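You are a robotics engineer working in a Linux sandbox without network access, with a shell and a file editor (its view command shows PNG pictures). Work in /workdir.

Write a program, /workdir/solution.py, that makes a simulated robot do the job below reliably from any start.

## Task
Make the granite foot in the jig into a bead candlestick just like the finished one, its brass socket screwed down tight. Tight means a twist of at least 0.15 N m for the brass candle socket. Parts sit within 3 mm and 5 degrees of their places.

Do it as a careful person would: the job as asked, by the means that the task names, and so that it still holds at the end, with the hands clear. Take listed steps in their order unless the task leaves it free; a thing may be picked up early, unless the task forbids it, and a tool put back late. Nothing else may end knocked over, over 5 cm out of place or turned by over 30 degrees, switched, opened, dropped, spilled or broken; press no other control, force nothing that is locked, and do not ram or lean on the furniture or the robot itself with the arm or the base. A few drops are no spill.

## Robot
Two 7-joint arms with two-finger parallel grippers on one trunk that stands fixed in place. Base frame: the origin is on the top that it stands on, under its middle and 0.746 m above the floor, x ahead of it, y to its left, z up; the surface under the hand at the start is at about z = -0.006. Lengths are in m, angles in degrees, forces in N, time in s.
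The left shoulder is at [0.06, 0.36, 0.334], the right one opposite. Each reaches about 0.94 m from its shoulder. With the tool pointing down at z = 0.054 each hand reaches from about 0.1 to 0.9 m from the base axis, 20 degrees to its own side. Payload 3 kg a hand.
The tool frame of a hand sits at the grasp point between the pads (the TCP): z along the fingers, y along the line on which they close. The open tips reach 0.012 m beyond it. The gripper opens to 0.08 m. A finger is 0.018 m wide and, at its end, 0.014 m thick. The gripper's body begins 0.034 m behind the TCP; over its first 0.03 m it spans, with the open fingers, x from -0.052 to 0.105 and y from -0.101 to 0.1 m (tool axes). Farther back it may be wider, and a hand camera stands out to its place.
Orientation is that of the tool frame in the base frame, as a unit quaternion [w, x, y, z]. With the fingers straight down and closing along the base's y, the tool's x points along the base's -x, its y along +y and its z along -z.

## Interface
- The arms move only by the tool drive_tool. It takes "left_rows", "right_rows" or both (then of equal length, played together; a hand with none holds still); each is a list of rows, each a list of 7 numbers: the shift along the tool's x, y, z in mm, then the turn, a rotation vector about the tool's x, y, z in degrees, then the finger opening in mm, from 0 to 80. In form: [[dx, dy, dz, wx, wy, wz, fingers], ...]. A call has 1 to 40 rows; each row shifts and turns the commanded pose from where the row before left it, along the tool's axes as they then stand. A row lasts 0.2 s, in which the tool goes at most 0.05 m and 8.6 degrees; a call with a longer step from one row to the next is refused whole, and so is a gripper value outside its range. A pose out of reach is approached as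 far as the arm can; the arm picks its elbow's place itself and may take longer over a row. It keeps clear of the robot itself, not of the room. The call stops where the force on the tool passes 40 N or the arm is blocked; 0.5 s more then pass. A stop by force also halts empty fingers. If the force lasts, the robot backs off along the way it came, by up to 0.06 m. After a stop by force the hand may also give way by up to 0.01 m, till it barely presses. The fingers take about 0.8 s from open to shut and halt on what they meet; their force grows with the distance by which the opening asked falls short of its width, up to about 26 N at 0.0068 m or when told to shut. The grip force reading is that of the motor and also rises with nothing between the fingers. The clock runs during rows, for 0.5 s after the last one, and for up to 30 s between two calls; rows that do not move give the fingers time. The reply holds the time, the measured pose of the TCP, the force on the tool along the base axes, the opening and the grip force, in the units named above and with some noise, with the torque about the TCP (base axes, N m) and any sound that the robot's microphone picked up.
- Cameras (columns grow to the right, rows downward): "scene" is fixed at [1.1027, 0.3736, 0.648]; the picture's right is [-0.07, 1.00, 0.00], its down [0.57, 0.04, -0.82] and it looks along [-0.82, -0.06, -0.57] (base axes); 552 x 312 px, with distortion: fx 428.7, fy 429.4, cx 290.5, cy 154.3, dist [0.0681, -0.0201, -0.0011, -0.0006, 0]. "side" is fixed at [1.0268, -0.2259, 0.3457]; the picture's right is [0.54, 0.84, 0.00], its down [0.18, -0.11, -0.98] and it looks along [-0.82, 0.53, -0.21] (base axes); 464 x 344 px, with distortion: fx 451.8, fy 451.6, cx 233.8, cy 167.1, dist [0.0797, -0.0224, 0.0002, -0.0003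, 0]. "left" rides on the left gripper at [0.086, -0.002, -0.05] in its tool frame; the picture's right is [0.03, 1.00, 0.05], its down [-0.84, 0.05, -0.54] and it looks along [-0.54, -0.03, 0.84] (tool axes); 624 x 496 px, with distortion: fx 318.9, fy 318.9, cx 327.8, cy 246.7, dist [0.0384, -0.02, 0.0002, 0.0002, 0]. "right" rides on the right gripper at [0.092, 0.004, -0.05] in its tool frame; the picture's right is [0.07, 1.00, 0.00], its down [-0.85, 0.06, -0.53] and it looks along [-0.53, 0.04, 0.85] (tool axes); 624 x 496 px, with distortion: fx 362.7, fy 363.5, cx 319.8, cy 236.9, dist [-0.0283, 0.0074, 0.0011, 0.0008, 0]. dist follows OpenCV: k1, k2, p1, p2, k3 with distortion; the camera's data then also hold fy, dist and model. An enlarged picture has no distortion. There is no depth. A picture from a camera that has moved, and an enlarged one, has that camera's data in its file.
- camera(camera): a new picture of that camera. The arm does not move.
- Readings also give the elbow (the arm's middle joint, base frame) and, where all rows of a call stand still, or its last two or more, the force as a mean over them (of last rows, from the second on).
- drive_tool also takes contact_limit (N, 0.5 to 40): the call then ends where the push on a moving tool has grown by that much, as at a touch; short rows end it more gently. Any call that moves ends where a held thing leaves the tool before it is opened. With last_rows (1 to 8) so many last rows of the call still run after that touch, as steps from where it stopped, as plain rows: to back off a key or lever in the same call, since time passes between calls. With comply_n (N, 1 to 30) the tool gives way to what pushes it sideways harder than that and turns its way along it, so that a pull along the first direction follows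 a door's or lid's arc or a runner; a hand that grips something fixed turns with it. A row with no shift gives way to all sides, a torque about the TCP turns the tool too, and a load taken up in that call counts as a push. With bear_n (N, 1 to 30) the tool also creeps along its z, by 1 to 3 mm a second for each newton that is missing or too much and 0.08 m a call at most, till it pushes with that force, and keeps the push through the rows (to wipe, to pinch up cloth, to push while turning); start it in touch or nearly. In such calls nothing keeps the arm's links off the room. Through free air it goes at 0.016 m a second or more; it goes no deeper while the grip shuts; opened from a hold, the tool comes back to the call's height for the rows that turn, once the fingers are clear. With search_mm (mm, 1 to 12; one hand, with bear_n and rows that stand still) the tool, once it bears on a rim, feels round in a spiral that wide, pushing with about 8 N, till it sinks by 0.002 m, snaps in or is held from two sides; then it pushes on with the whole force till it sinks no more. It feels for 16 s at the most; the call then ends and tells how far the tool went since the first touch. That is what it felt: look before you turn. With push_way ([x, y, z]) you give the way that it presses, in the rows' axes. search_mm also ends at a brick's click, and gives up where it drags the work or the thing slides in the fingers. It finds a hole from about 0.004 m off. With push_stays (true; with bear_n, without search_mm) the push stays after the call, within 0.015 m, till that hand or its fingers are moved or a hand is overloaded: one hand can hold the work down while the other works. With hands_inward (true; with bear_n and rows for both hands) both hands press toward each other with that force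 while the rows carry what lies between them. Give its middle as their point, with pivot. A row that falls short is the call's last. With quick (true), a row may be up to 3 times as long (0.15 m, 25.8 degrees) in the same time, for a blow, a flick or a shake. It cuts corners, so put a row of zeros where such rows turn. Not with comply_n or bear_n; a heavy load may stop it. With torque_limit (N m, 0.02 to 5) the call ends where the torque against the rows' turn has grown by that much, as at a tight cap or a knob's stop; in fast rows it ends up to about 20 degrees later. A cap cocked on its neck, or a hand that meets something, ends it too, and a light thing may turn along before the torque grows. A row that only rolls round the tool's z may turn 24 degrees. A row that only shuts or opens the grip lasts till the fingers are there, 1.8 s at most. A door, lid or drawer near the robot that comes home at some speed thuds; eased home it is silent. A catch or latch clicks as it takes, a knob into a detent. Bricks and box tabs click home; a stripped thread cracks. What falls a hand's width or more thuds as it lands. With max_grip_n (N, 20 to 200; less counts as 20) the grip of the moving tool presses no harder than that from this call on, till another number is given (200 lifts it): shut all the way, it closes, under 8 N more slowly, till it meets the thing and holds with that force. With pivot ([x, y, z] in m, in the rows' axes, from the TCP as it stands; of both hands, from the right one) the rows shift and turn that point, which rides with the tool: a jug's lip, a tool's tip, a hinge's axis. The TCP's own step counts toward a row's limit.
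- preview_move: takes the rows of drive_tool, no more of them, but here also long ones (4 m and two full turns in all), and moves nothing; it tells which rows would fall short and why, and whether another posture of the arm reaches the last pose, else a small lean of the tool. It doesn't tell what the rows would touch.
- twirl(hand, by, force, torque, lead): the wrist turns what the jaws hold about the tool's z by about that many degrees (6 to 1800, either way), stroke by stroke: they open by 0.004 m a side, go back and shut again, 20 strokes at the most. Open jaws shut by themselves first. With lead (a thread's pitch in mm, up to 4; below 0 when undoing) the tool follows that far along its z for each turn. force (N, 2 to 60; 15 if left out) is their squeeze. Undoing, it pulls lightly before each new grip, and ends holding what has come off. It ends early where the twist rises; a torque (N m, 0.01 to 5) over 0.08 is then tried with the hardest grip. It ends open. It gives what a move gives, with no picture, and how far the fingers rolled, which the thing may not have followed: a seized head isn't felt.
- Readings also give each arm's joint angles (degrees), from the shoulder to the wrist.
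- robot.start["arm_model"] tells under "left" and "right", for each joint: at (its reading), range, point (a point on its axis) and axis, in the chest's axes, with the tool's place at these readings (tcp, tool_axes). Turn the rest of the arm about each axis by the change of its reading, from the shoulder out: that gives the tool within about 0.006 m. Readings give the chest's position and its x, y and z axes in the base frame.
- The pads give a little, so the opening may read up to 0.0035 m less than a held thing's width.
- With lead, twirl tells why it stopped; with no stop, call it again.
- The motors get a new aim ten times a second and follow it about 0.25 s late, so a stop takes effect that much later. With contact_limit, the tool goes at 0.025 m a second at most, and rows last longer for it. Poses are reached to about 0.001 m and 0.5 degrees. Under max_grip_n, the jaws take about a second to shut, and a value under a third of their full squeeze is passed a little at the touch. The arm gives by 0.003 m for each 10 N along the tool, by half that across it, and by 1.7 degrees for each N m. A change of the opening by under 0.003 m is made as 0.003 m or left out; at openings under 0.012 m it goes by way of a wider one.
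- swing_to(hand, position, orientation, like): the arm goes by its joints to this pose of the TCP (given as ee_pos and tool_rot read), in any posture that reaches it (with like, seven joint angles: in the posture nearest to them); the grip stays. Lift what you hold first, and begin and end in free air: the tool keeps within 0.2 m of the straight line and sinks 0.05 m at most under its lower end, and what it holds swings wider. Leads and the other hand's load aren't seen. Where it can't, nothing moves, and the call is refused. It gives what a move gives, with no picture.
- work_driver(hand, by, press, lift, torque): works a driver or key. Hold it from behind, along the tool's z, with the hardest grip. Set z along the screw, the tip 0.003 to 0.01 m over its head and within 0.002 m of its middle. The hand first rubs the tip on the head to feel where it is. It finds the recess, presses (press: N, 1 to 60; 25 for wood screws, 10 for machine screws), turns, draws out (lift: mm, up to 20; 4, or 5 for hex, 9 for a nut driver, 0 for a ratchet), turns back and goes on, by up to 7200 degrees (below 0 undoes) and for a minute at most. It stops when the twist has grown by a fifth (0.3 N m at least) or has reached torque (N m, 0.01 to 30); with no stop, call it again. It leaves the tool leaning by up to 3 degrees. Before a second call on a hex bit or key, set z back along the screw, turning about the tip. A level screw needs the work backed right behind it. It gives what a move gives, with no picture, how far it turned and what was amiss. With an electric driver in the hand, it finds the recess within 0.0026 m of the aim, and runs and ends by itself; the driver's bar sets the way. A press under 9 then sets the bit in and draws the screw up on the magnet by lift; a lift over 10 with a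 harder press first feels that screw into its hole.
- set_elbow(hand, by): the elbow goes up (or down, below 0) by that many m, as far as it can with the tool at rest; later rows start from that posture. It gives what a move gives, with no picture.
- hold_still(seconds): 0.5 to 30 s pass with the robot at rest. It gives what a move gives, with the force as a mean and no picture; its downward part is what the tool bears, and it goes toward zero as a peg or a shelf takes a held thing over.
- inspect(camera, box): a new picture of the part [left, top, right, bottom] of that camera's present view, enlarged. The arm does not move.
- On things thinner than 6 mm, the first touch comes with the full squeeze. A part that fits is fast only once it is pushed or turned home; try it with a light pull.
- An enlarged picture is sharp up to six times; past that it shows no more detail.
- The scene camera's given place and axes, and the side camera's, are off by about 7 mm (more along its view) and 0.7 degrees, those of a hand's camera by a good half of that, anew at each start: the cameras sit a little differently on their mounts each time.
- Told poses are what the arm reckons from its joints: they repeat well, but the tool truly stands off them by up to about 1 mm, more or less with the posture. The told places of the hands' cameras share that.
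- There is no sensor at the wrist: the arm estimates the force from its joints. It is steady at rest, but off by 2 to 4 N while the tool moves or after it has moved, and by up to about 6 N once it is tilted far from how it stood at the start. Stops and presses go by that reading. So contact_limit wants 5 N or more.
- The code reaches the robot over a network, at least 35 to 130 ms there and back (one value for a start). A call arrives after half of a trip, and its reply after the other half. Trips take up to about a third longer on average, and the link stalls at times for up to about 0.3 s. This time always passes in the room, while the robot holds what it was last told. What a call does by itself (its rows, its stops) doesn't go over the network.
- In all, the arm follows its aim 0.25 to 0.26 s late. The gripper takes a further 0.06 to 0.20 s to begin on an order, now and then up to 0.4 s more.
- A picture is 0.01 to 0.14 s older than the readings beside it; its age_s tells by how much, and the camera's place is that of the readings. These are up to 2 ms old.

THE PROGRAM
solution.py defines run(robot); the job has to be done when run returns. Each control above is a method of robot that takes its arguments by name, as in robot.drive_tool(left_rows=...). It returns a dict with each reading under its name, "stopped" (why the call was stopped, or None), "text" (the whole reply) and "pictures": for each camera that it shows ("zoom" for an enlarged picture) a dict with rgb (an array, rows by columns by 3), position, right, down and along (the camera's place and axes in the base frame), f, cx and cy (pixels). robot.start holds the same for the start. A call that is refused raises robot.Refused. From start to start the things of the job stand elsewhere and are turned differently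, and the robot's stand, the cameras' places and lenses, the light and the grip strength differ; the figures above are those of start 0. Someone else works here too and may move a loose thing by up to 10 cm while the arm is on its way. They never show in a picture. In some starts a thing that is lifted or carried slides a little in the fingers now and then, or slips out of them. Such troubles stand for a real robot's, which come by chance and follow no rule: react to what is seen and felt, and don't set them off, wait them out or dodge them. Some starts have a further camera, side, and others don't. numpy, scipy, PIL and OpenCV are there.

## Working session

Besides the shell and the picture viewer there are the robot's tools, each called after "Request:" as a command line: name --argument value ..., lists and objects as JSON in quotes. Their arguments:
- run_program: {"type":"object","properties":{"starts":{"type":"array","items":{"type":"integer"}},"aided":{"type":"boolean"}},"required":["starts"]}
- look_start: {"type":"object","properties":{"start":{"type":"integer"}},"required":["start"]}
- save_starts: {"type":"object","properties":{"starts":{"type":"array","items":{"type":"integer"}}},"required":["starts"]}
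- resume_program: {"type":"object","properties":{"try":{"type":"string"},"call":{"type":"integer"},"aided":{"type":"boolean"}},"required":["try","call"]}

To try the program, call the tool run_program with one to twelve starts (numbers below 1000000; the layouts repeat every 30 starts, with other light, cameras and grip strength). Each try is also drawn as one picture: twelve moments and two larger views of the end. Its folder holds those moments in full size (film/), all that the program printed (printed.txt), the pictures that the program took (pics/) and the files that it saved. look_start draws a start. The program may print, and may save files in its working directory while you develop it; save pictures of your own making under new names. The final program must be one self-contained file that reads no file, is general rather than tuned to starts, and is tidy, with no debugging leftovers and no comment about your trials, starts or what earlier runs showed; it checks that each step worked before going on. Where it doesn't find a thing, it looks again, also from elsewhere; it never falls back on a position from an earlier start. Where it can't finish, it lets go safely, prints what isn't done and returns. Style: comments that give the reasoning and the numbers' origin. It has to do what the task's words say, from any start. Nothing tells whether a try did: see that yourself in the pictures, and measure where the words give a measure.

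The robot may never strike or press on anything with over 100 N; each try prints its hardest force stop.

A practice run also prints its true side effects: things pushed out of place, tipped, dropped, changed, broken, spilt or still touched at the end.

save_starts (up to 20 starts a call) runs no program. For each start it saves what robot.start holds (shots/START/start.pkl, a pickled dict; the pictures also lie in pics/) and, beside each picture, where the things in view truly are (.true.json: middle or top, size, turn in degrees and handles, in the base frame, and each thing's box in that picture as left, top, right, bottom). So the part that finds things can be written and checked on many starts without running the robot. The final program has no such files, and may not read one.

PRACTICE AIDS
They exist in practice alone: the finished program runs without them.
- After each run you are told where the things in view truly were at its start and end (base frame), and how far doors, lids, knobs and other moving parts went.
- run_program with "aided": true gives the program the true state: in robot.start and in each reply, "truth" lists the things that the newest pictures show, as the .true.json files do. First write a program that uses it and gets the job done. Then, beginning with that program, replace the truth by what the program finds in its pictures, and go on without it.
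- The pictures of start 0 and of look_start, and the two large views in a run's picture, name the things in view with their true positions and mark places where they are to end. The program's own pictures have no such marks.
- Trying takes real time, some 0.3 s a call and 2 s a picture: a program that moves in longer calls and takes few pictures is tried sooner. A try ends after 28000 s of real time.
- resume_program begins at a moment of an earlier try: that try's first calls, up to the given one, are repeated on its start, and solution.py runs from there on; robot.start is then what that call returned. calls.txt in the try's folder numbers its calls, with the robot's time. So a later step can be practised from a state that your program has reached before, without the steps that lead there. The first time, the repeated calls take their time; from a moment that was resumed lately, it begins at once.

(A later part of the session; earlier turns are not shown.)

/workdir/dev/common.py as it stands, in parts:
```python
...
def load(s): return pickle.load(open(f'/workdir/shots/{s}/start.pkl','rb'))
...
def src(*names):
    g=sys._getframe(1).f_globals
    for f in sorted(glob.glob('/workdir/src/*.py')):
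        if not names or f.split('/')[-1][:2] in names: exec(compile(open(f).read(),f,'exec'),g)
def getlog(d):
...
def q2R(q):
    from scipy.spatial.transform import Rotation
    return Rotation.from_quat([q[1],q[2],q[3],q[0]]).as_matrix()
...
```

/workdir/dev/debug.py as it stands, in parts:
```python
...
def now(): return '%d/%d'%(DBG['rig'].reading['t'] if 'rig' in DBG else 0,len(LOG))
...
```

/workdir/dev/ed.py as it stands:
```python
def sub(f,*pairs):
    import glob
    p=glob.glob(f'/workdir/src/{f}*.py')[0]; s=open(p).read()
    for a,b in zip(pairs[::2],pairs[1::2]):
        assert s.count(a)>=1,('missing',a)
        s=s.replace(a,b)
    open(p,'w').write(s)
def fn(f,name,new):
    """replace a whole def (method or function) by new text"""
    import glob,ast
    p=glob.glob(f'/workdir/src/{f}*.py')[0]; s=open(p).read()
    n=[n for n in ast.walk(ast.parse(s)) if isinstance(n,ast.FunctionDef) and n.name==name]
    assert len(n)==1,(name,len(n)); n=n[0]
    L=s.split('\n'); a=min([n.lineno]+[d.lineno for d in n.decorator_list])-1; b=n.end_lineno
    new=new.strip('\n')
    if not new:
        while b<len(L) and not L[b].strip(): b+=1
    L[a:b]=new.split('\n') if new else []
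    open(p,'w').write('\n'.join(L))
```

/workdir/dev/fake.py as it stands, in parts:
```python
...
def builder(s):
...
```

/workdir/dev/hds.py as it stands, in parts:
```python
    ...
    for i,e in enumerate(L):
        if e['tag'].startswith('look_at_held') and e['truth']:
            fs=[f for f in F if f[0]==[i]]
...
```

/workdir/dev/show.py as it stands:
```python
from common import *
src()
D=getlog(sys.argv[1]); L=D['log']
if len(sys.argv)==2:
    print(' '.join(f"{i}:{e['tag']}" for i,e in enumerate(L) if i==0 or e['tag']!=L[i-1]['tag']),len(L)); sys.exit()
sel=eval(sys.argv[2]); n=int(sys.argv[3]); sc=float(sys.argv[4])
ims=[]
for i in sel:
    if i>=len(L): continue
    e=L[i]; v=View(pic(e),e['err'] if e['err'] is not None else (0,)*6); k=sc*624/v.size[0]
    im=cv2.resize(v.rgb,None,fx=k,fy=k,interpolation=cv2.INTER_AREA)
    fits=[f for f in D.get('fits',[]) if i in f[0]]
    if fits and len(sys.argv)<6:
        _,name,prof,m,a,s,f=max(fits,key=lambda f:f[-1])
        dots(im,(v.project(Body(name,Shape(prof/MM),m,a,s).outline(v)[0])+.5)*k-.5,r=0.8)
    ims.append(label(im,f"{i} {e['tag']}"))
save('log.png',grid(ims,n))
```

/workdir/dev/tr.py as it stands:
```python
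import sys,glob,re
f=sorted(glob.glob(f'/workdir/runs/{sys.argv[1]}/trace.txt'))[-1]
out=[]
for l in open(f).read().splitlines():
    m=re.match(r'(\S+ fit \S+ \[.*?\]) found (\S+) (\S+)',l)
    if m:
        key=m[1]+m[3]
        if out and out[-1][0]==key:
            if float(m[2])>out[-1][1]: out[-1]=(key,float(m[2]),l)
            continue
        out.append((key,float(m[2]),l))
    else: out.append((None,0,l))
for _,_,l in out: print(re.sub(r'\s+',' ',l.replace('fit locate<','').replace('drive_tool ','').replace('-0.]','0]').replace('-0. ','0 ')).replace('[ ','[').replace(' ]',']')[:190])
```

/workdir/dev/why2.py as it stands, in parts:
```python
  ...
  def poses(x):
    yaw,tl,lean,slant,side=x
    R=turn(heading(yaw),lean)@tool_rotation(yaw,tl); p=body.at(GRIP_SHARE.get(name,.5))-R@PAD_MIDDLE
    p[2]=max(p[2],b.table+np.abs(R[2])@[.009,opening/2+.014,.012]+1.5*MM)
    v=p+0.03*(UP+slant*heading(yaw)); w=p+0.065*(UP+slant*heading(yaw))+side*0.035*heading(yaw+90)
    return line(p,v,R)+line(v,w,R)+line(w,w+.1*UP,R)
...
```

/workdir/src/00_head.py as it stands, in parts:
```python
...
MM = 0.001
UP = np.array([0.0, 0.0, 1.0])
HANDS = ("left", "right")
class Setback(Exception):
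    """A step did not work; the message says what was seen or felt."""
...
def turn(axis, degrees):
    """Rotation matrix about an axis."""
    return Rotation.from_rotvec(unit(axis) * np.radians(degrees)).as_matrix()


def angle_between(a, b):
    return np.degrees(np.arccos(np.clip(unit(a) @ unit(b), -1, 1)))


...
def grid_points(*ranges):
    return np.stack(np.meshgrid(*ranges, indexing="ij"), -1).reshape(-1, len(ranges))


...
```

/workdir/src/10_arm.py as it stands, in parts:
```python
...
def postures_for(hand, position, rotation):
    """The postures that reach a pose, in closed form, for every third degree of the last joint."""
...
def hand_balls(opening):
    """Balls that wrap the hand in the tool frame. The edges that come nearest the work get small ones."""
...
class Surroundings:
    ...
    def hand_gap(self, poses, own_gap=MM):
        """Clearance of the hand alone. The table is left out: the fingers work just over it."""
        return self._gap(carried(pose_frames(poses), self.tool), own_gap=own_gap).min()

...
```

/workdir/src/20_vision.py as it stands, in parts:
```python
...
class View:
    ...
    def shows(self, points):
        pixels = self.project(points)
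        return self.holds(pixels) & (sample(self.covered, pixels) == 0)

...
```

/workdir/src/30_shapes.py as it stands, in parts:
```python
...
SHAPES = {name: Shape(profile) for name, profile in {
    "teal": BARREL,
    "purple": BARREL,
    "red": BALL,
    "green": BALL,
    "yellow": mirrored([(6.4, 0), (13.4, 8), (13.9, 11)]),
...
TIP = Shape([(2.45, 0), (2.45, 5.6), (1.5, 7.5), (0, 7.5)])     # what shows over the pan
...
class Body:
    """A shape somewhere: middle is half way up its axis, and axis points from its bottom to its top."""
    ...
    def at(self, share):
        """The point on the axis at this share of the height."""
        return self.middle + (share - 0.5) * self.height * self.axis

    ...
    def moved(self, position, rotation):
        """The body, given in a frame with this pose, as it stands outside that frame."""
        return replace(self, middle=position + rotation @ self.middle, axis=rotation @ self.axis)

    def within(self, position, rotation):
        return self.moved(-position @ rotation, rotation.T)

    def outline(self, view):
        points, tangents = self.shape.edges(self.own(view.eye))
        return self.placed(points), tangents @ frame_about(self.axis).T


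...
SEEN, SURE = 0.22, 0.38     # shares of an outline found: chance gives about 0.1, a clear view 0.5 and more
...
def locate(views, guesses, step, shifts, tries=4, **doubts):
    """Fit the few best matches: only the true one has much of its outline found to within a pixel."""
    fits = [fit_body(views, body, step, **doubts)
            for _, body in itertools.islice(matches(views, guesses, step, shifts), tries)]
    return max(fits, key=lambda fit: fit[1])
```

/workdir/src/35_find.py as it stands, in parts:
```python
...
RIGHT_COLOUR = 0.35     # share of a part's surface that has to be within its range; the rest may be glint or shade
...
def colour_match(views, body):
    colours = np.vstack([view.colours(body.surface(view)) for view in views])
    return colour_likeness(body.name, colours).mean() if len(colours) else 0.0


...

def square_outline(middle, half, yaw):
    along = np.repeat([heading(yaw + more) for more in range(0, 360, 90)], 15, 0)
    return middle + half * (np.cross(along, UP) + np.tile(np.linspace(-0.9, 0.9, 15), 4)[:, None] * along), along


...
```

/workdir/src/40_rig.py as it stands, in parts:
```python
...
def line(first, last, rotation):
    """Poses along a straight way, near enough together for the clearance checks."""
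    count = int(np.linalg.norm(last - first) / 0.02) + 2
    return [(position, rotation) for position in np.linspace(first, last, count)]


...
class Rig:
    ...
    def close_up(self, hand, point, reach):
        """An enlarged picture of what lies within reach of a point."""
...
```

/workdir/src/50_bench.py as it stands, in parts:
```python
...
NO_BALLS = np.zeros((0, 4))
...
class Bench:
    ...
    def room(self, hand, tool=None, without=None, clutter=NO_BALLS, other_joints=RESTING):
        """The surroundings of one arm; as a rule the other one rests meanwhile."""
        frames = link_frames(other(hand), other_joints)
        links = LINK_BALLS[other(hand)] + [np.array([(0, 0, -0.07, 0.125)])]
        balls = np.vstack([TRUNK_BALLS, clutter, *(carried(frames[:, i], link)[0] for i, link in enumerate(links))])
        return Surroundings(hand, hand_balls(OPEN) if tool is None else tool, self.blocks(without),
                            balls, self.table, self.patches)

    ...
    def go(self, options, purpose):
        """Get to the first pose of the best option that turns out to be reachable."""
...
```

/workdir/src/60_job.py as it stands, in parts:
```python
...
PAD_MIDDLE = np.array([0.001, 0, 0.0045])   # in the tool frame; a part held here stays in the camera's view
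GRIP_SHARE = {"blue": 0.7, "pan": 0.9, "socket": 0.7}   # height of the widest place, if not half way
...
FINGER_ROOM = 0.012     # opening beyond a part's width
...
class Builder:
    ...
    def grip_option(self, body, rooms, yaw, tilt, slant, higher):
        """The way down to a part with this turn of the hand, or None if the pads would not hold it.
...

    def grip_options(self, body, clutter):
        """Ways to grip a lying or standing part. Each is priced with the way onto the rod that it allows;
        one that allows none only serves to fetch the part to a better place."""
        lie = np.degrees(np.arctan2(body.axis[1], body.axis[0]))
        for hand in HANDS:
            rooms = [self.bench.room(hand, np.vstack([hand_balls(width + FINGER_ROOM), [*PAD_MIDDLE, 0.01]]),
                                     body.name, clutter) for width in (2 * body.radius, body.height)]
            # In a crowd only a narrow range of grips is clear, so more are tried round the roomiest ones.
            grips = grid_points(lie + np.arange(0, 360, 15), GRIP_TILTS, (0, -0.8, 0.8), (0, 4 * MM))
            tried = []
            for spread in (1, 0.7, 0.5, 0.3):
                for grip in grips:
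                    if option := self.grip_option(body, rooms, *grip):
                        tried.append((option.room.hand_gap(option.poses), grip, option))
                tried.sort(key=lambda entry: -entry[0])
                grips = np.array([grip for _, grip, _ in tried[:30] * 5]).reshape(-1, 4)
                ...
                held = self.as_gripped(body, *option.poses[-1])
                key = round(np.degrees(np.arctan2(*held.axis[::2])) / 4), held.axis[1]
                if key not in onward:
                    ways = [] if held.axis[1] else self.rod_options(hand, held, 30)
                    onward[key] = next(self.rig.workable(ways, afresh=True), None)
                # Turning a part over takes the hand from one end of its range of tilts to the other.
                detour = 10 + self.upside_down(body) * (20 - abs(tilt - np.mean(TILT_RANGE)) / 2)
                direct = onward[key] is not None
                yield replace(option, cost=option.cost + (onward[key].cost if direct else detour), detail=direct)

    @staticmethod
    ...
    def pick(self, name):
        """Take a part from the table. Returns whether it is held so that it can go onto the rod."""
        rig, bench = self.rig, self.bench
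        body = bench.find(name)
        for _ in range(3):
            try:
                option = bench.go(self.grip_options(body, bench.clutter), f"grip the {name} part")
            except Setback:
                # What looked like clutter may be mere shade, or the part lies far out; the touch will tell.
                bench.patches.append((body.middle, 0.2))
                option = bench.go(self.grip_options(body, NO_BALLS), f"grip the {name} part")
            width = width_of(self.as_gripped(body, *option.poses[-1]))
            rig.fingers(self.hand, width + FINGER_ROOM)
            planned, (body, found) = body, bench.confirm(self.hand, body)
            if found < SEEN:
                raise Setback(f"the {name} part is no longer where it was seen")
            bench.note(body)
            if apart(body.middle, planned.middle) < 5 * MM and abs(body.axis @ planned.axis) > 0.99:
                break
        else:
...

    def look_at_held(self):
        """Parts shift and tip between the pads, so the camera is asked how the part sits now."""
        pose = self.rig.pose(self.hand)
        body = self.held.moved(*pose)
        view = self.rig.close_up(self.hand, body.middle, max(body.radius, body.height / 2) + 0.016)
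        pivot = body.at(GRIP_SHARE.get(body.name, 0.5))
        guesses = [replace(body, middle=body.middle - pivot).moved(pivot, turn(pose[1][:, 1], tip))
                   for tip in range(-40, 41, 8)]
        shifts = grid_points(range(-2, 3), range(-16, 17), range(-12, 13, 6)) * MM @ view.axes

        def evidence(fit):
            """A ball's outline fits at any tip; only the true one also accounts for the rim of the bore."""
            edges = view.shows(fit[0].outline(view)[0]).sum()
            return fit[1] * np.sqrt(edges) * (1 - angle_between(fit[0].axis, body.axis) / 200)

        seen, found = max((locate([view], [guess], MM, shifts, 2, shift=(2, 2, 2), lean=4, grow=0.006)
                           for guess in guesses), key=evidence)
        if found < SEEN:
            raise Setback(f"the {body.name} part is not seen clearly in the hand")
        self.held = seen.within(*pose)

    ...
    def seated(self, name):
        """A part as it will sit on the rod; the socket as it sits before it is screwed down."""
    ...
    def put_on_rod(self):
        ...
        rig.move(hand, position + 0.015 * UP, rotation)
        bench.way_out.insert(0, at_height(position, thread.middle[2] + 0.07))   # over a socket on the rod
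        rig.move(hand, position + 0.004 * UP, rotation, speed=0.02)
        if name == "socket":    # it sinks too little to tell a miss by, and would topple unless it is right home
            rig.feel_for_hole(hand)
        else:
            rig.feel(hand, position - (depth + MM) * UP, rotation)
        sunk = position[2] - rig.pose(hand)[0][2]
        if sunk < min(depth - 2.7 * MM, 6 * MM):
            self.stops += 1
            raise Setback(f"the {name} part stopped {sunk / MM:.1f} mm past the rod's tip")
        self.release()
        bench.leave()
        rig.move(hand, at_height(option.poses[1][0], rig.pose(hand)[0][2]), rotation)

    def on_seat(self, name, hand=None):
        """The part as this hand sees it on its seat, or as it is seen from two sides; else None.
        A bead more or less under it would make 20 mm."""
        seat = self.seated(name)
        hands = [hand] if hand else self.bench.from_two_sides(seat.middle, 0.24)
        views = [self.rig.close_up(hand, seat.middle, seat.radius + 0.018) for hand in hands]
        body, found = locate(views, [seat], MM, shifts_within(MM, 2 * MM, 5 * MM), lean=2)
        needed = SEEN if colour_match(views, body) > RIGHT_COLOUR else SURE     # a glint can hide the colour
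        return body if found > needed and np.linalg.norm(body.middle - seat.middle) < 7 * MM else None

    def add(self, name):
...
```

```bash
cd /workdir/dev && cat > hds3.py <<'E'
from common import *
src()
np.set_printoptions(suppress=True,legacy='1.25',linewidth=200)
C=pickle.load(open('hds.pkl','rb')); O={**pickle.load(open('hds2_0.pkl','rb')),**pickle.load(open('hds2_1.pkl','rb'))}
for k,R in O.items():
    c=C[k]; e=c['e']; h=e['hand']; p=np.array(e['reading'][h+'_ee_pos']); Q=q2R(e['reading'][h+'_tool_rot'])
    c['tilt']=np.degrees(np.arctan2(Q[2,0],-Q[2,2])); tt=c['truth'].get('tilt',0); c['tt']=min(tt,180-tt)
    R.append(dict(kind='prior',tip=0,m=p+Q@c['pm'],a=Q@c['pa'],found=1,edges=1))
    for r in R:
        r['moved']=np.linalg.norm(r['m']-p-Q@c['pm'])*1e3; r['ang']=angle_between(r['a'],Q@c['pa'])
        r['err']=(r['m']-c['truth']['centre'])*1e3; t=angle_between(r['a'],UP); r['t']=min(t,180-t); r['terr']=abs(r['t']-c['tt'])
def ev(name,sel,show=False):
    E=[];bad=[]
    for k,R in O.items():
        c=C[k]
        if 'put_down' in c['e']['tag']: continue
        r=sel(R); E.append((np.linalg.norm(r['err'][:2]),abs(r['err'][2]),r['terr'],r['found']))
        if E[-1][0]>2.2 or E[-1][1]>3 or r['terr']>5 or r['found']<.25: bad.append('   %s %d %s nth%d tilt %.0f tt %d t %.0f err %s f %.2f moved %.1f'%(c['run'],c['i'],c['name'],c['nth'],c['tilt'],c['tt'],r['t'],r['err'].round(1),r['found'],r['moved']))
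    E=np.array(E); print(name,'rms',np.sqrt((E**2).mean(0)).round(2),'bad',len(bad))
    if show: print('\n'.join(bad))
if __name__=='__main__':
  for kd in ('prior','near0.5','near2','near4','tight'): ev(kd,lambda R:[r for r in R if r['kind']==kd][0],kd in('near2','tight'))
  ev('old',lambda R:max([r for r in R if r['kind']=='wide'],key=lambda r:r['found']*r['edges']**.5*(1-r['ang']/200)),True)
E
python hds3.py
```

```text
prior rms [0.89 1.1  1.7  1.  ] bad 13
near0.5 rms [0.77 0.88 1.37 0.67] bad 8
near2 rms [0.77 0.87 1.08 0.68] bad 7
   024_start59 78 cream nth0 tilt -31 tt 4 t 2 err [-1.3  1.8 -0.3] f 0.72 moved 1.7
   024_start59 84 cream nth2 tilt -21 tt 1 t 8 err [-1.2  1.2 -0.7] f 0.70 moved 1.4
   029_start53 129 socket nth0 tilt 79 tt 0 t 2 err [-2.1 -1.1 -1.1] f 0.47 moved 0.3
   032_start80 137 pan nth1 tilt 8 tt 10 t 4 err [-0.8 -2.3  2.9] f 0.22 moved 2.8
   024_start59 81 cream nth1 tilt -30 tt 11 t 2 err [ 0.2  2.1 -1.1] f 0.66 moved 1.5
   032_start80 84 cream nth0 tilt 48 tt 0 t 0 err [-0.5  0.7  3.6] f 0.59 moved 1.5
   032_start80 140 pan nth2 tilt -2 tt 1 t 8 err [1.3 0.8 4.4] f 0.22 moved 3.2
near4 rms [0.77 0.87 0.97 0.68] bad 5
tight rms [0.77 0.83 1.29 0.68] bad 7
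   024_start59 78 cream nth0 tilt -31 tt 4 t 1 err [-1.4  1.8 -0.3] f 0.71 moved 1.8
   024_start59 84 cream nth2 tilt -21 tt 1 t 10 err [-1.4  1.5 -1. ] f 0.69 moved 1.2
   032_start80 97 red nth0 tilt 40 tt 7 t 0 err [-0.6  0.2  1.4] f 0.33 moved 1.2
   032_start80 137 pan nth1 tilt 8 tt 10 t 2 err [-0.2 -2.9  3.5] f 0.17 moved 3.3
   024_start59 81 cream nth1 tilt -30 tt 11 t 1 err [ 0.1  2.4 -1.3] f 0.57 moved 1.5
   032_start80 84 cream nth0 tilt 48 tt 0 t 0 err [-0.4  0.7  3. ] f 0.59 moved 1.0
   032_start80 140 pan nth2 tilt -2 tt 1 t 12 err [-0.8  1.9  3.2] f 0.20 moved 1.4
old rms [0.98 1.09 1.28 0.69] bad 11
   024_start59 78 cream nth0 tilt -31 tt 4 t 7 err [-1.8  2.9 -0. ] f 0.72 moved 2.6
   025_start44 81 cream nth0 tilt 48 tt 0 t 0 err [-0.3 -0.5  4.2] f 0.58 moved 3.2
   025_start55 93 red nth0 tilt 47 tt 1 t 4 err [-0.2  1.  -3.3] f 0.38 moved 2.8
   029_start53 129 socket nth0 tilt 79 tt 0 t 2 err [-2.2 -1.1 -1.1] f 0.47 moved 0.3
   032_start73 92 red nth0 tilt 32 tt 0 t 17 err [ 0.  -0.3  1.2] f 0.75 moved 1.5
   024_start30 98 cream nth0 tilt 39 tt 2 t 1 err [-0.7 -0.7  3. ] f 0.60 moved 3.3
   025_start30 86 cream nth0 tilt 48 tt 0 t 2 err [-0.4 -1.1  3. ] f 0.55 moved 2.9
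   025_start44 93 red nth0 tilt 40 tt 0 t 7 err [ 0.1  0.6 -2.1] f 0.37 moved 2.8
   032_start69 89 red nth0 tilt 40 tt 1 t 4 err [ 0.3  0.3 -6.1] f 0.40 moved 6.6
   032_start73 82 cream nth0 tilt -8 tt 0 t 4 err [-10.1  -1.4  -6.1] f 0.63 moved 11.6
   032_start80 84 cream nth0 tilt 48 tt 0 t 0 err [-0.5  0.7  3.6] f 0.59 moved 1.5
```

```bash
cd /workdir/dev && cat > t.py <<'E'
from hds3 import *
ev('near4',lambda R:[r for r in R if r['kind']=='near4'][0],True)
for A in (8,15,30):
  for B in (30,60):
    ev(f'{A} {B}',lambda R:max([r for r in R if r['kind'] in('wide','near4')],key=lambda r:r['found']*r['edges']**.5/(1+r['moved']/A+r['ang']/B)),(A,B)==(15,30))
E
python t.py
```

```text
near4 rms [0.77 0.87 0.97 0.68] bad 5
   029_start53 129 socket nth0 tilt 79 tt 0 t 2 err [-2.2 -1.1 -1.1] f 0.47 moved 0.3
   032_start80 137 pan nth1 tilt 8 tt 10 t 4 err [-1.  -2.5  2.7] f 0.25 moved 3.0
   024_start59 81 cream nth1 tilt -30 tt 11 t 4 err [-1.4  0.1 -1.3] f 0.63 moved 2.2
   032_start80 84 cream nth0 tilt 48 tt 0 t 0 err [-0.5  0.7  3.6] f 0.59 moved 1.5
   032_start80 140 pan nth2 tilt -2 tt 1 t 7 err [1.2 0.9 4. ] f 0.18 moved 2.9
8 30 rms [0.76 0.83 0.7  0.69] bad 3
8 60 rms [0.76 0.83 0.67 0.69] bad 3
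15 30 rms [0.76 0.85 0.7  0.69] bad 3
   029_start53 129 socket nth0 tilt 79 tt 0 t 2 err [-2.2 -1.1 -1.1] f 0.47 moved 0.3
   024_start30 98 cream nth0 tilt 39 tt 2 t 1 err [-0.7 -0.7  3. ] f 0.60 moved 3.3
   032_start80 84 cream nth0 tilt 48 tt 0 t 0 err [-0.5  0.7  3.6] f 0.59 moved 1.5
15 60 rms [0.77 0.84 0.71 0.69] bad 4
30 30 rms [0.95 0.94 0.69 0.69] bad 5
30 60 rms [0.97 0.92 0.73 0.69] bad 5
```

```bash
cd /workdir/dev && cat > t.py <<'E'
import glob,re
from collections import defaultdict
R=defaultdict(list)
for f in sorted(glob.glob('/workdir/runs/0[23]*/trace.txt')):
    run=f.split('/')[-2]
    if int(run[:3])<24: continue
    L=open(f).read().splitlines(); best=None
    for l in L:
        m=re.match(r'\S+ fit locate<on_seat (\[.*?\]) found (\S+) (\S+) .*err \[(.*)\]',l)
        if m:
            if best is None or float(m[2])>best[0]: best=(float(m[2]),m[3],m[1],max(abs(float(x)) for x in m[4].split()))
        elif 'colour' in l and best:
            R[best[1]].append((float(l.split()[-1]),best[0],run[:3]+run[9:],best[2],best[3])); best=None
for k,v in R.items():
    pos=sorted(x for x in v if x[4]<8); neg=[x for x in v if x[4]>=8]
    print(k,len(pos),'lowest colour',[x[:4] for x in pos[:4]],'lowest found',sorted((x[1],x[2]) for x in pos)[:3],'NEG',[x[:4] for x in neg if x[1]>.15])
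E
python t.py
```

```text
teal 24 lowest colour [(0.7, 0.59, '02955', '[73]'), (0.71, 0.61, '03280', '[73]'), (0.74, 0.63, '03271', '[71]'), (0.74, 0.65, '02953', '[68]')] lowest found [(0.53, '03273'), (0.56, '02954'), (0.56, '02956')] NEG []
cream 26 lowest colour [(0.99, 0.36, '02955', '[89]'), (0.99, 0.38, '03253', '[78]'), (1.0, 0.29, '03285', '[83]'), (1.0, 0.31, '02945', '[90]')] lowest found [(0.29, '03285'), (0.31, '02945'), (0.35, '03277')] NEG [(1.0, 0.4, '02930', '[78]'), (1.0, 0.38, '02931', '[88]'), (1.0, 0.4, '02937', '[78]'), (1.0, 0.39, '02946', '[83]'), (1.0, 0.47, '02954', '[79]'), (1.0, 0.4, '02956', '[83]'), (1.0, 0.4, '02957', '[233]'), (1.0, 0.38, '03246', '[83]'), (1.0, 0.42, '03258', '[85]'), (1.0, 0.35, '03261', '[84]'), (0.11, 0.45, '03273', '[83]'), (1.0, 0.36, '03280', '[85]')]
red 23 lowest colour [(0.84, 0.64, '03253', '[90]'), (0.84, 0.65, '02953', '[90]'), (0.85, 0.64, '02937', '[90]'), (0.85, 0.65, '02946', '[95]')] lowest found [(0.56, '03261'), (0.57, '02955'), (0.58, '02956')] NEG []
yellow 21 lowest colour [(0.58, 0.69, '02949', '[103]'), (0.6, 0.63, '02937', '[100]'), (0.61, 0.66, '02956', '[109]'), (0.62, 0.61, '02955', '[109]')] lowest found [(0.59, '03261'), (0.61, '02955'), (0.62, '03285')] NEG []
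blue 21 lowest colour [(0.86, 0.61, '02955', '[125]'), (0.87, 0.65, '02953', '[110]'), (0.87, 0.66, '03253', '[110]'), (0.88, 0.66, '02952', '[111]')] lowest found [(0.56, '03272'), (0.58, '03258'), (0.61, '02955')] NEG []
pan 21 lowest colour [(1.0, 0.81, '02930', '[120]'), (1.0, 0.81, '02949', '[124]'), (1.0, 0.81, '03253', '[120]'), (1.0, 0.82, '02937', '[120]')] lowest found [(0.81, '02930'), (0.81, '02949'), (0.81, '03253')] NEG []
socket 41 lowest colour [(0.5, 0.05, '03272', '[929, 930]'), (0.61, 0.08, '03272', '[1823, 1824]'), (0.64, 0.04, '03272', '[140, 141]'), (0.71, 0.65, '03280', '[153]')] lowest found [(0.04, '03272'), (0.05, '03272'), (0.08, '03272')] NEG []
```

```bash
cd /workdir/dev && cat > t.py <<'E'
from common import *
import re
src()
for run in sorted(glob.glob('/workdir/runs/032*')):
    run=run.split('/')[-1]; D=getlog(run); L=D['log']; F=D['fits']
    for l in open(f'/workdir/runs/{run}/trace.txt'):
        m=re.match(r'\d+/(\d+)\s+drive_tool feel_for_hole<put_on_rod at \[(.*?)\](.*)',l)
        if m:
            i=int(m[1])-1; e=L[i]; z=float(m[2].split()[2])/1e3
            f=max([f for f in F if f[0]==[i]],key=lambda f:f[-1]); t=max([f for f in F if f[0]==[i-2,i-1]],key=lambda f:f[-1])
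            b=Body('s',SHAPES['socket'],*f[3:6]); tip=Body('t',TIP,*t[3:6]).at(1)
            print(run,'sunk %.1f'%(1e3*(tip[2]-(z+b.at(0)[2]-e['reading'][e['hand']+'_ee_pos'][2]))),m[3][:150])
E
python t.py
```

```text
032_start46 sunk 4.4  w 26.7 g 18.4 F [-1.9, -3.3, 7.4]    
032_start53 sunk 4.1  w 29.4 g 18.3 F [-0.2, -3.2, 7.8]    
032_start57 sunk 5.5  w 26.6 g 17.5 F [-0.1, -0.3, 5.1]    
032_start58 sunk 3.0  w 27.3 g 16.8 F [-1.1, -1.7, 2.1]    
032_start61 sunk 5.2  w 26.5 g 18.2 F [-0.2, -1.0, 5.9]    
032_start69 sunk 4.4  w 26.7 g 18.6 F [-0.6, 0.4, 11.7]    
032_start72 sunk 8.0  w 28.5 g 19.4 F [0.6, -0.7, 2.0] stopped in row 3 (right hand): it sank and bears again, or is held fro   
032_start77 sunk 6.0  w 30.0 g 17.3 F [1.8, -4.1, 5.5]    
032_start80 sunk 2.2  w 27.1 g 19.1 F [0.6, 1.4, 5.5]    
032_start85 sunk 5.8  w 29.7 g 19.1 F [0.1, 4.3, 5.4]    
```

```bash
cd /workdir/dev && cat > e.py <<'E'
from ed import *
fn('60','look_at_held','''
    def look_at_held(self):
        """Parts may slide and tip between the pads, so the camera is asked how the part sits now."""
        pose = self.rig.pose(self.hand)
        body = self.held.moved(*pose)
        view = self.rig.close_up(self.hand, body.middle, max(body.radius, body.height / 2) + 0.016)
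        seen, found = locate_held(view, body, body.at(GRIP_SHARE.get(body.name, 0.5)), pose[1][:, 1])
        if found < SEEN:
            raise Setback(f"the {body.name} part is not seen clearly in the hand")
        self.held = seen.within(*pose)
''')
sub('35','def square_outline','''def locate_held(view, body, pivot, closing):
    """A part that was gripped at pivot; since then it may have slid, or tipped about the pads' closing line."""
    def evidence(fit):
        """A ball's outline fits at any tip, and nearly at any distance; the true pose also accounts for the rim
        of the bore. Most parts stay as they were gripped, so 10 mm or 40 degrees away takes twice the evidence."""
        seen, found = fit
        change = np.linalg.norm(seen.middle - body.middle) / 0.01 + angle_between(seen.axis, body.axis) / 40
        return found * np.sqrt(view.shows(seen.outline(view)[0]).sum()) / (1 + change)

    fits = []
    for tip, further in itertools.product(range(-24, 25, 8), (-5, 0, 5)):
        guess = replace(body, middle=body.middle - pivot).moved(pivot, turn(closing, tip))
        shifts = grid_points(range(-2, 3), range(-12, 13), [further]) * MM @ view.axes
        fits.append(locate([view], [guess], MM, shifts, 2, shift=(2, 2, 2), lean=4, grow=0.006))
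    return max(fits, key=evidence)


def square_outline''')
sub('60','''        needed = SEEN if colour_match(views, body) > RIGHT_COLOUR else SURE     # a glint can hide the colour
        return body if found > needed and np.linalg.norm(body.middle - seat.middle) < 7 * MM else None
''','''        # From one side the bead below can pass for this one in all but colour; from two, the outline is enough.
        right = found > SEEN and colour_match(views, body) > RIGHT_COLOUR or found > SURE and len(views) > 1
        return body if right and np.linalg.norm(body.middle - seat.middle) < 7 * MM else None
''','''        if sunk < min(depth - 2.7 * MM, 6 * MM):
''','''        if not min(depth - 2.7 * MM, 6 * MM) < sunk < depth + 3.2 * MM:
''')
E
PYTHONPATH=. python e.py; cat > hds4.py <<'E'
from common import *
import time
src()
cv2.setNumThreads(1)
np.set_printoptions(suppress=True,legacy='1.25',linewidth=200)
C=pickle.load(open('hds.pkl','rb')); slide=float(sys.argv[1]); n=0; t0=time.time()
for k,c in enumerate(C):
    if 'put_down' in c['e']['tag']: continue
    v=view(c['e']); name=c['name']
    body=Body(name,SHAPES[name],c['pm'],c['pa'],c['scale']).moved(*v.pose); body.middle=body.middle+slide*MM*UP
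    b,f=locate_held(v,body,body.at(GRIP_SHARE.get(name,.5)),v.pose[1][:,1]); n+=1
    err=(b.middle-c['truth']['centre'])*1e3; tt=c['truth'].get('tilt',0); tt=min(tt,180-tt); t=angle_between(b.axis,UP); t=min(t,180-t)
    if np.linalg.norm(err[:2])>2.2 or abs(err[2])>3 or abs(t-tt)>5 or f<.25:
        Q=v.pose[1]; print(slide,c['run'],c['i'],name,'tilt %.0f'%np.degrees(np.arctan2(Q[2,0],-Q[2,2])),'tt',tt,'t %.0f'%t,err.round(1),'%.2f'%f)
print(n,(time.time()-t0)/n)
E
export OMP_NUM_THREADS=1 OPENBLAS_NUM_THREADS=1; python hds4.py 0 > o1.txt & python hds4.py 6 > o2.txt; wait; cat o1.txt o2.txt
```

```text
0.0 024_start59 78 cream tilt -31 tt 4 t 7 [ 0.5  2.4 -0.1] 0.73
0.0 029_start53 129 socket tilt 79 tt 0 t 2 [-2.2 -1.1 -1.1] 0.47
0.0 032_start80 84 cream tilt 48 tt 0 t 0 [-0.5  0.7  3.6] 0.59
310 0.8585920103134648
6.0 023_start41 85 cream tilt 53 tt 1 t 1 [-0.6 -0.9  5.7] 0.53
6.0 023_start47 88 cream tilt 49 tt 1 t 4 [-0.2 -1.1  4.6] 0.47
6.0 024_start51 86 cream tilt 41 tt 1 t 0 [-1.7  0.7  5.1] 0.63
6.0 024_start51 135 pan tilt 24 tt 0 t 0 [-0.9  2.1  2.4] 0.87
6.0 024_start59 78 cream tilt -31 tt 4 t 2 [-1.6  2.3 -0.3] 0.72
6.0 024_start59 81 cream tilt -30 tt 11 t 7 [-0.   3.3 -1. ] 0.69
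6.0 025_start30 86 cream tilt 48 tt 0 t 4 [-0.5 -1.4  5.4] 0.51
6.0 025_start35 81 cream tilt 47 tt 0 t 1 [-0.7  0.9  3.4] 0.58
6.0 025_start36 86 cream tilt 40 tt 1 t 1 [-1.   1.6  5.1] 0.62
6.0 025_start38 85 cream tilt 44 tt 0 t 0 [-0.4  0.4  3.8] 0.61
6.0 025_start44 81 cream tilt 48 tt 0 t 0 [-0.6 -0.7  6.1] 0.56
6.0 025_start44 103 yellow tilt 40 tt 0 t 1 [-1.6 -0.1  3.7] 0.56
6.0 029_start37 77 cream tilt 40 tt 1 t 3 [-1.7 -1.2  4.2] 0.58
6.0 029_start45 89 cream tilt 52 tt 0 t 0 [-0.7 -0.6  4. ] 0.56
6.0 029_start57 264 blue tilt 24 tt 0 t 1 [-1.7  1.4  2. ] 0.60
6.0 032_start46 120 blue tilt 16 tt 1 t 3 [-2.3  0.7  2. ] 0.54
6.0 032_start61 83 cream tilt 48 tt 2 t 1 [-0.8 -0.3  5.5] 0.57
6.0 032_start61 105 yellow tilt 52 tt 5 t 5 [-0.6 -0.6  3.6] 0.78
6.0 032_start71 80 cream tilt 53 tt 0 t 0 [-0.8  0.6  3.5] 0.58
6.0 032_start73 92 red tilt 32 tt 0 t 6 [-0.5  1.1  4.3] 0.71
6.0 032_start73 98 red tilt 33 tt 1 t 8 [-0.3  1.4  5.6] 0.70
6.0 032_start77 81 cream tilt 48 tt 1 t 1 [-0.  -1.   3.6] 0.54
6.0 032_start77 101 yellow tilt 48 tt 0 t 1 [-0.7 -0.5  3.1] 0.84
6.0 032_start80 84 cream tilt 48 tt 0 t 0 [-1.1  0.8  6.9] 0.58
6.0 032_start80 97 red tilt 40 tt 7 t 8 [-0.7 -0.3  3.1] 0.68
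6.0 032_start80 137 pan tilt 8 tt 10 t 10 [-1.7  1.4  1.8] 0.87
310 0.8481422208970593
```

```bash
cd /workdir/dev && python tr.py 032_start71 2>/dev/null | grep -v "confirm\|colour\|fit_resting" | sed -n '/added cream/,$p' | head -30 | cut -c1-170; ls ../runs/032_start71 ../runs/032_start71/film | head -30
```

```text
244/82 == added cream
246/82 went look down right cost 0.6 tilt 33 30 [72. -29. 1. 145. 22. 89. 37.] gap 45.0 
246/89 scan 0.77
246/89 clutter 1
278/89 went grip the red part left cost 1.9 tilt 48 True [77. 33. 6. 115. 21. 76. 19.] gap 24.1 
279/89 fingers<pick at [42.2 -90. 74.4] w 44.1 g 0.0 F [1.3, 1.9, 1.8] 
279/90 !! pick<add the red part is no longer where it was seen
282/90 went look down left cost 0.5 tilt 33 0 [69. -12. 2. 132. 33. 75. 58.] gap 45.0 
282/98 scan 0.78
282/98 clutter 0
282/98 !! go<pick could not get into place to grip the red part: no posture is clear
282/98 !! go<pick could not get into place to grip the red part: no posture is clear
300/98 went look down left cost 10.5 tilt 33 300 [59. 3. 18. 112. 9. 97. 16.] gap 45.0 
300/105 scan 0.81
300/105 clutter 0
300/105 !! go<pick could not get into place to grip the red part: no posture is clear
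300/105 !! go<pick could not get into place to grip the red part: no posture is clear
320/105 went look down left cost 10.8 tilt 33 0 [37. -20. 23. 137. 35. 83. 46.] gap 45.0 
320/112 scan 0.79
320/112 clutter 0
320/112 !! go<pick could not get into place to grip the red part: no posture is clear
320/112 !! go<pick could not get into place to grip the red part: no posture is clear
337/112 went look down left cost 10.8 tilt 33 30 [78. -38. -15. 156. 27. 61. 82.] gap 45.0 
337/119 scan 0.81
337/119 clutter 0
337/119 !! go<pick could not get into place to grip the red part: no posture is clear
337/119 !! go<pick could not get into place to grip the red part: no posture is clear
356/119 went look down left cost 11.0 tilt 33 0 [105. -25. -39. 140. 16. 73. 64.] gap 45.0 
356/126 scan 0.80
356/126 clutter 0
../runs/032_start71:
calls.txt
film
film.png
log.pkl
pics
printed.txt
solution.py
trace.txt

../runs/032_start71/film:
00_0s.png
01_20s.png
02_39s.png
03_67s.png
04_90s.png
05_118s.png
06_146s.png
07_182s.png
08_231s.png
09_301s.png
10_357s.png
11_457s.png
```

```bash
cd /workdir/dev && python show.py 032_start71 "[90,91,92,93]" 2 0.8 x; python - <<'E'
from common import *
D=getlog('032_start71'); T=D['log'][97]['truth']
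for k,t in T.items(): print(k,t['centre'],t['size'],t.get('yaw'),t.get('tilt'))
E
```

```text
teal [0.224, 0.002, 0.041] [0.03, 0.03, 0.026] 27.0 0
cream [0.224, 0.002, 0.064] [0.026, 0.026, 0.02] -177.0 0
red [0.088, -0.025, 0.008] [0.032, 0.032, 0.029] 62.0 0
yellow [0.361, -0.195, 0.004] [0.028, 0.028, 0.022] -118.0 0
blue [0.215, 0.095, 0.004] [0.029, 0.029, 0.022] 171.0 0
pan [0.251, 0.234, -0.001] [0.056, 0.056, 0.011] -153.0 0
socket [0.446, 0.039, 0.007] [0.029, 0.029, 0.037] -125.0 90
sample [0.543, 0.061, 0.089] [0.072, 0.072, 0.192] -79.0 0
sign [0.395, 0.247, 0.013] [0.087, 0.027, 0.041] -61.0 0
letter d block [0.404, -0.696, 0.005] [0.033, 0.041, 0.023] 84.0 0
letter s block [0.395, -0.607, 0.01] [0.033, 0.046, 0.022] 95.0 90
letter a block [0.316, -0.712, 0.004] [0.034, 0.04, 0.022] -105.0 0
letter h block [0.306, -0.624, 0.005] [0.033, 0.042, 0.023] -119.0 0
letter o block [0.42, -0.513, 0.011] [0.035, 0.043, 0.023] 68.0 90
swift leaflet [0.43, 0.641, 0.133] [0.443, 0.203, 0.28] -176.0 0
foot [0.224, 0.001, 0.081] [0.072, 0.072, 0.157] -83.0 0
green [0.183, 0.174, 0.008] [0.032, 0.032, 0.029] -38.0 0
purple [0.144, 0.313, 0.006] [0.03, 0.03, 0.026] -41.0 0
letter y block [0.316, -0.486, 0.006] [0.035, 0.039, 0.025] -107.0 0
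letter e block [0.198, -0.546, 0.004] [0.029, 0.04, 0.023] -97.0 0
```

View /workdir/view/log.png

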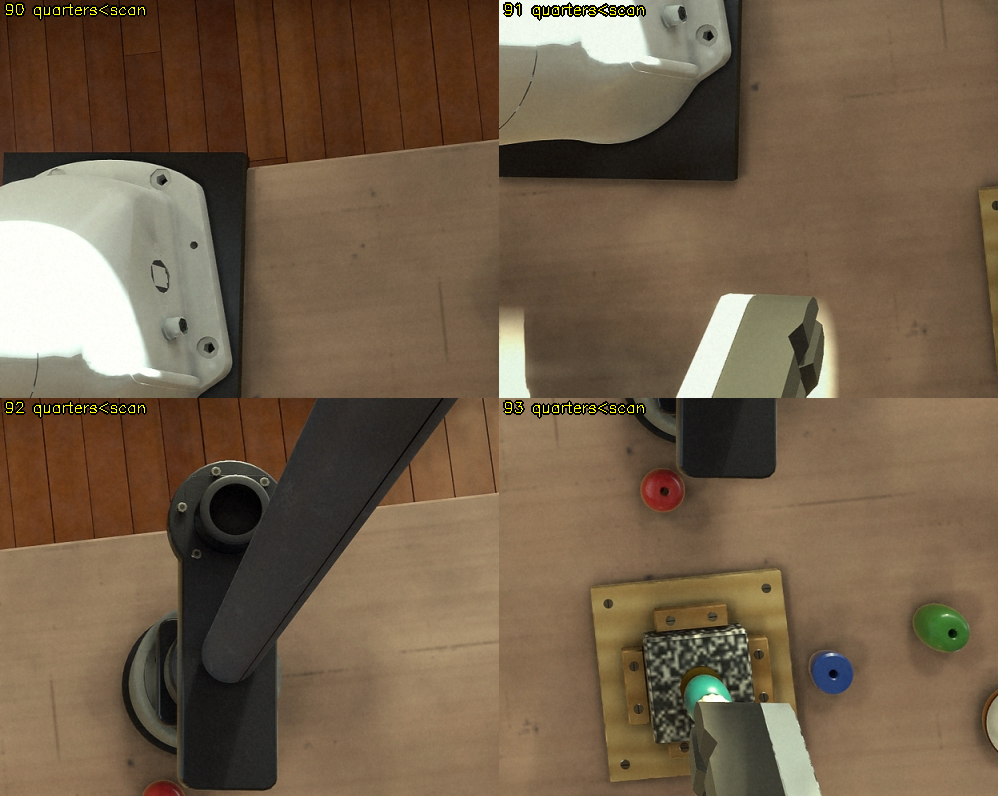

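```bash
cd /workdir/dev && cat > t.py <<'E'
from fake import *
B,T=builder(11); b=B.bench
print(b.post.middle,b.table,b.jig_yaw)
for n in ('teal','cream'): b.stack.append(B.seated(n)); b.loose.pop(n)
body=b.loose['red']; body.middle[:2]=0.088,-0.025
rooms=[b.room('right',np.vstack([hand_balls(w+FINGER_ROOM),[*PAD_MIDDLE,0.01]]),'red') for w in (2*body.radius,body.height)]
R=[]
for yaw in range(0,360,3):
    for tilt in range(-28,53,4):
        o=B.grip_option(body,rooms,yaw,tilt,0,0.004)
        if o: R.append((o.room.hand_gap(o.poses[-1:])*1e3,yaw,tilt))
R.sort(reverse=True)
for g,yaw,tilt in R[:14]:
    print(round(g,1),yaw,tilt,[round(rooms[0].hand_gap(B.grip_option(body,rooms,yaw,tilt,s,0.004).poses)*1e3,1) for s in (-1.2,-.8,-.4,0,.4,.8,1.2)],[len(postures_for(h,*B.grip_option(body,rooms,yaw,tilt,0,0.004).poses[-1])) for h in HANDS])
O=list(B.grip_options(body,NO_BALLS)); print(len(O),sorted([round(o.room.hand_gap(o.poses)*1e3,1) for o in O])[-5:])
E
python t.py
```

```text
[0.223      0.002      0.09160432] -0.007000000000000002 3
0.8 45 36 [np.float64(-41.9), np.float64(-35.6), np.float64(-30.8), np.float64(-17.8), np.float64(-7.8), np.float64(-16.8), np.float64(-18.1)] [123, 52]
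0.7 39 32 [np.float64(-40.6), np.float64(-34.6), np.float64(-30.4), np.float64(-15.5), np.float64(-0.3), np.float64(-15.6), np.float64(-28.4)] [151, 51]
0.5 33 28 [np.float64(-41.5), np.float64(-33.7), np.float64(-30.7), np.float64(-13.0), np.float64(0.5), np.float64(-0.2), np.float64(-12.2)] [163, 50]
0.1 48 36 [np.float64(-41.9), np.float64(-37.7), np.float64(-30.8), np.float64(-18.2), np.float64(-6.7), np.float64(-17.8), np.float64(-20.6)] [123, 53]
-0.4 48 40 [np.float64(-43.5), np.float64(-35.8), np.float64(-31.3), np.float64(-17.8), np.float64(-10.4), np.float64(-22.4), np.float64(-22.4)] [119, 52]
-0.5 51 40 [np.float64(-44.5), np.float64(-36.9), np.float64(-31.5), np.float64(-18.6), np.float64(-6.2), np.float64(-17.3), np.float64(-17.9)] [113, 52]
-0.6 42 32 [np.float64(-40.6), np.float64(-36.7), np.float64(-29.9), np.float64(-16.8), np.float64(-2.4), np.float64(-15.9), np.float64(-23.8)] [139, 51]
-0.7 42 36 [np.float64(-41.9), np.float64(-33.4), np.float64(-30.5), np.float64(-16.5), np.float64(-7.2), np.float64(-22.0), np.float64(-23.2)] [125, 51]
-0.9 27 24 [np.float64(-40.8), np.float64(-33.0), np.float64(-30.1), np.float64(-11.4), np.float64(-0.9), np.float64(-2.1), np.float64(-8.5)] [137, 51]
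-1.1 36 28 [np.float64(-42.7), np.float64(-35.9), np.float64(-30.9), np.float64(-14.4), np.float64(-1.3), np.float64(-4.2), np.float64(-17.3)] [187, 51]
-1.2 36 32 [np.float64(-40.2), np.float64(-32.4), np.float64(-30.4), np.float64(-14.1), np.float64(-1.2), np.float64(-12.8), np.float64(-25.3)] [161, 50]
-1.3 51 44 [np.float64(-43.7), np.float64(-38.6), np.float64(-31.2), np.float64(-18.0), np.float64(-6.4), np.float64(-18.1), np.float64(-18.5)] [113, 52]
-1.4 30 24 [np.float64(-43.0), np.float64(-35.2), np.float64(-31.1), np.float64(-11.9), np.float64(-1.4), np.float64(-1.4), np.float64(-7.7)] [150, 51]
-1.5 45 40 [np.float64(-44.5), np.float64(-35.8), np.float64(-30.5), np.float64(-17.6), np.float64(-13.1), np.float64(-18.0), np.float64(-16.7)] [121, 51]
37 [np.float64(0.3), np.float64(0.3), np.float64(0.4), np.float64(0.4), np.float64(1.2)]
```

```bash
cd /workdir/dev && cat > t.py <<'E'
from fake import *
B,T=builder(11); b=B.bench
for n in ('teal','cream'): b.stack.append(B.seated(n)); b.loose.pop(n)
body=b.loose['red']
for xy in ((0.088,-0.025),(0.1,0.0),(0.12,0.0),(0.075,0.01)):
  body.middle[:2]=xy
  for aside in (0,0.009,0.018):
    rooms=[b.room('right',np.vstack([hand_balls(w+FINGER_ROOM+2*aside),[*PAD_MIDDLE,0.01]]),'red') for w in (2*body.radius,body.height)]
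    R=[]
    for yaw in range(0,360,5):
      for tilt in range(-28,53,8):
        o=B.grip_option(body,rooms,yaw,tilt,0,0.004)
        for s in {-aside,aside}:
          if o: p,Q=o.poses[-1]; R.append((round(float(o.room.hand_gap([(p+s*Q[:,1],Q)]))*1e3,1),yaw,tilt,s))
    R.sort(reverse=True); print(xy,R[:4])
E
python t.py
```

```text
(0.088, -0.025) [(0.8, 45, 36, 0), (-0.5, 35, 28, 0), (-1.0, 50, 36, 0), (-1.7, 40, 36, 0)]
(0.088, -0.025) [(3.5, 35, 36, -0.009), (3.3, 30, 28, -0.009), (2.9, 40, 36, -0.009), (2.3, 25, 28, -0.009)]
(0.088, -0.025) [(6.8, 20, 28, -0.018), (6.0, 25, 28, -0.018), (4.5, 15, 20, -0.018), (3.0, 15, 28, -0.018)]
(0.1, 0.0) [(1.7, 305, 20, 0), (1.7, 55, 20, 0), (1.6, 295, 28, 0), (1.5, 65, 28, 0)]
(0.1, 0.0) [(5.4, 310, 20, 0.009), (5.4, 50, 20, -0.009), (2.5, 305, 20, 0.009), (2.5, 55, 20, -0.009)]
(0.1, 0.0) [(5.1, 40, 20, -0.018), (3.9, 325, 12, 0.018), (3.9, 35, 12, -0.018), (3.7, 40, 12, -0.018)]
(0.12, 0.0) [(5.3, 45, 12, 0), (5.1, 220, -20, 0), (4.5, 215, -20, 0), (4.5, 205, -20, 0)]
(0.12, 0.0) [(4.3, 200, -20, -0.009), (4.3, 160, -20, 0.009), (4.2, 50, 12, 0.009), (3.5, 210, -20, 0.009)]
(0.12, 0.0) [(6.0, 165, -20, 0.018), (4.3, 200, -20, -0.018), (4.3, 160, -20, 0.018), (4.0, 195, -20, -0.018)]
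(0.075, 0.01) [(-9.3, 320, 28, 0), (-10.5, 340, 52, 0), (-10.5, 335, 52, 0), (-10.5, 330, 52, 0)]
(0.075, 0.01) [(-6.9, 325, 28, 0.009), (-8.9, 330, 28, 0.009), (-9.1, 330, 52, 0.009), (-9.1, 320, 28, 0.009)]
(0.075, 0.01) [(-4.3, 330, 52, 0.018), (-4.5, 335, 28, 0.018), (-4.6, 330, 28, 0.018), (-6.4, 340, 20, 0.018)]
```

```bash
cd /workdir/dev && cat > e.py <<'E'
from ed import *
sub('60','''    def grip_options(self, body, clutter):''','''    def grip_options(self, body, clutter, slack=0.0):''',
'''            rooms = [self.bench.room(hand, np.vstack([hand_balls(width + FINGER_ROOM), [*PAD_MIDDLE, 0.01]]),
                                     body.name, clutter) for width in (2 * body.radius, body.height)]
''','''            tools = [np.vstack([hand_balls(width + FINGER_ROOM) - [0, 0, 0, slack], [*PAD_MIDDLE, 0.01]])
                     for width in (2 * body.radius, body.height)]
            rooms = [self.bench.room(hand, tool, body.name, clutter) for tool in tools]
''',
'''                yield replace(option, cost=option.cost + (onward[key].cost if direct else detour), detail=direct)
''','''                cost = option.cost + (onward[key].cost if direct else detour) + 2 * max(1.5 * slack - gap, 0) / MM
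                yield replace(option, cost=cost, detail=direct)
''',
'''                # What looked like clutter may be mere shade, or the part lies far out; the touch will tell.
                bench.patches.append((body.middle, 0.2))
                option = bench.go(self.grip_options(body, NO_BALLS), f"grip the {name} part")
''','''                # What looked like clutter may be mere shade, the part may lie far out, and the hand
                # is some mm slimmer than the balls round it. It goes down slowly, so a touch will tell.
                bench.patches.append((body.middle, 0.2))
                option = bench.go(self.grip_options(body, NO_BALLS, 4 * MM), f"grip the {name} part")
''')
E
PYTHONPATH=. python e.py; python tr.py 032_start85 2>/dev/null | grep -v "confirm\|colour\|fit_resting" | sed -n '/added pan/,$p' | head -48 | cut -c1-150
```

```text
519/132 == added pan
525/132 went look down left cost 0.8 tilt 33 120 [67. -5. 13. 134. -27. 22. -137.] gap 28.1 
525/137 scan 0.59
525/137 clutter 0
533/137 !! call<swing swing_to was refused: it found no way there; nothing moved
533/137 !! missed swing left [80. 32. 0 113. 0. 35. -53.] now [59. -18. 13. 136. -17. 40. -118.]
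533/137 !! travel<travel the left arm would not swing there
535/137 went grip the socket part left cost 10.6 tilt -12 False [86. 31. -6. 117. 28. 27. -77.] gap 21.8 
537/137 fingers<pick at [166.2 -243.8 81.2] w 51.2 g 0.1 F [-0.3, -0.1, 0.4] 
541/138 feel<pick at [163.5 -243.3 15.4] w 51.2 g 0.1 F [0.2, -1.3, 0.2] 
543/138 fingers<pick at [163.4 -243.3 15.4] w 39.5 g 18.8 F [0.0, -1.3, 0.6] 
546/139 look_at_held [138] found 0.51 socket at [161.8 -246.5 76.2] axis [0.7 -0.71 0] s 1.065 err [-4.2 -3.5 -0.8]
551/139 !! call<swing swing_to was refused: it found no way there; nothing moved
551/139 !! missed swing left [55. 14. -3. 151. -147. -22. 37.] now [32. 7. -4. 141. -102. 15. 10.]
551/139 !! travel<travel the left arm would not swing there
557/139 went put the socket part down left cost 3.2 tilt -12 None [17. 63. 74. 126. -64. 68. -122.] gap 15.8 
560/139 feel<put_down at [51.4 -127. 15.4] w 39.5 g 18.8 F [1.2, -1.1, -1.9] 
562/139 fingers<release at [51.4 -127. 15.4] w 51.5 g 0.1 F [1.4, -1.6, -2.2] 
583/139 went look down right cost 1.3 tilt 33 30 [63. -41. 1. 153. 19. 96. 31.] gap 45.0 
583/144 scan 0.62
583/144 clutter 8
600/144 !! find_way<travel there is no free way for the left arm
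600/144 !! find_way<travel there is no free way for the right arm
600/144 !! find_way<travel there is no free way for the right arm
600/144 !! find_way<travel there is no free way for the left arm
600/144 !! find_way<travel there is no free way for the right arm
600/144 !! find_way<travel there is no free way for the left arm
600/144 !! find_way<travel there is no free way for the right arm
600/144 !! find_way<travel there is no free way for the left arm
600/144 !! go<pick could not get into place to grip the socket part: there is no free way for the left arm
600/144 !! find_way<travel there is no free way for the left arm
600/144 !! find_way<travel there is no free way for the right arm
600/144 !! find_way<travel there is no free way for the left arm
600/144 !! find_way<travel there is no free way for the right arm
600/144 !! find_way<travel there is no free way for the left arm
600/144 !! find_way<travel there is no free way for the right arm
600/144 !! find_way<travel there is no free way for the left arm
600/144 !! find_way<travel there is no free way for the right arm
600/144 !! go<pick could not get into place to grip the socket part: there is no free way for the right arm
639/144 went look down right cost 1.3 tilt 33 30 [64. -42. -1. 154. 17. 96. 31.] gap 45.0 
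639/149 scan 0.63
639/149 clutter 8
655/149 !! find_way<travel there is no free way for the left arm
655/149 !! find_way<travel there is no free way for the right arm
655/149 !! find_way<travel there is no free way for the left arm
655/149 !! find_way<travel there is no free way for the left arm
655/149 !! find_way<travel there is no free way for the right arm
655/149 !! find_way<travel there is no free way for the right arm
```

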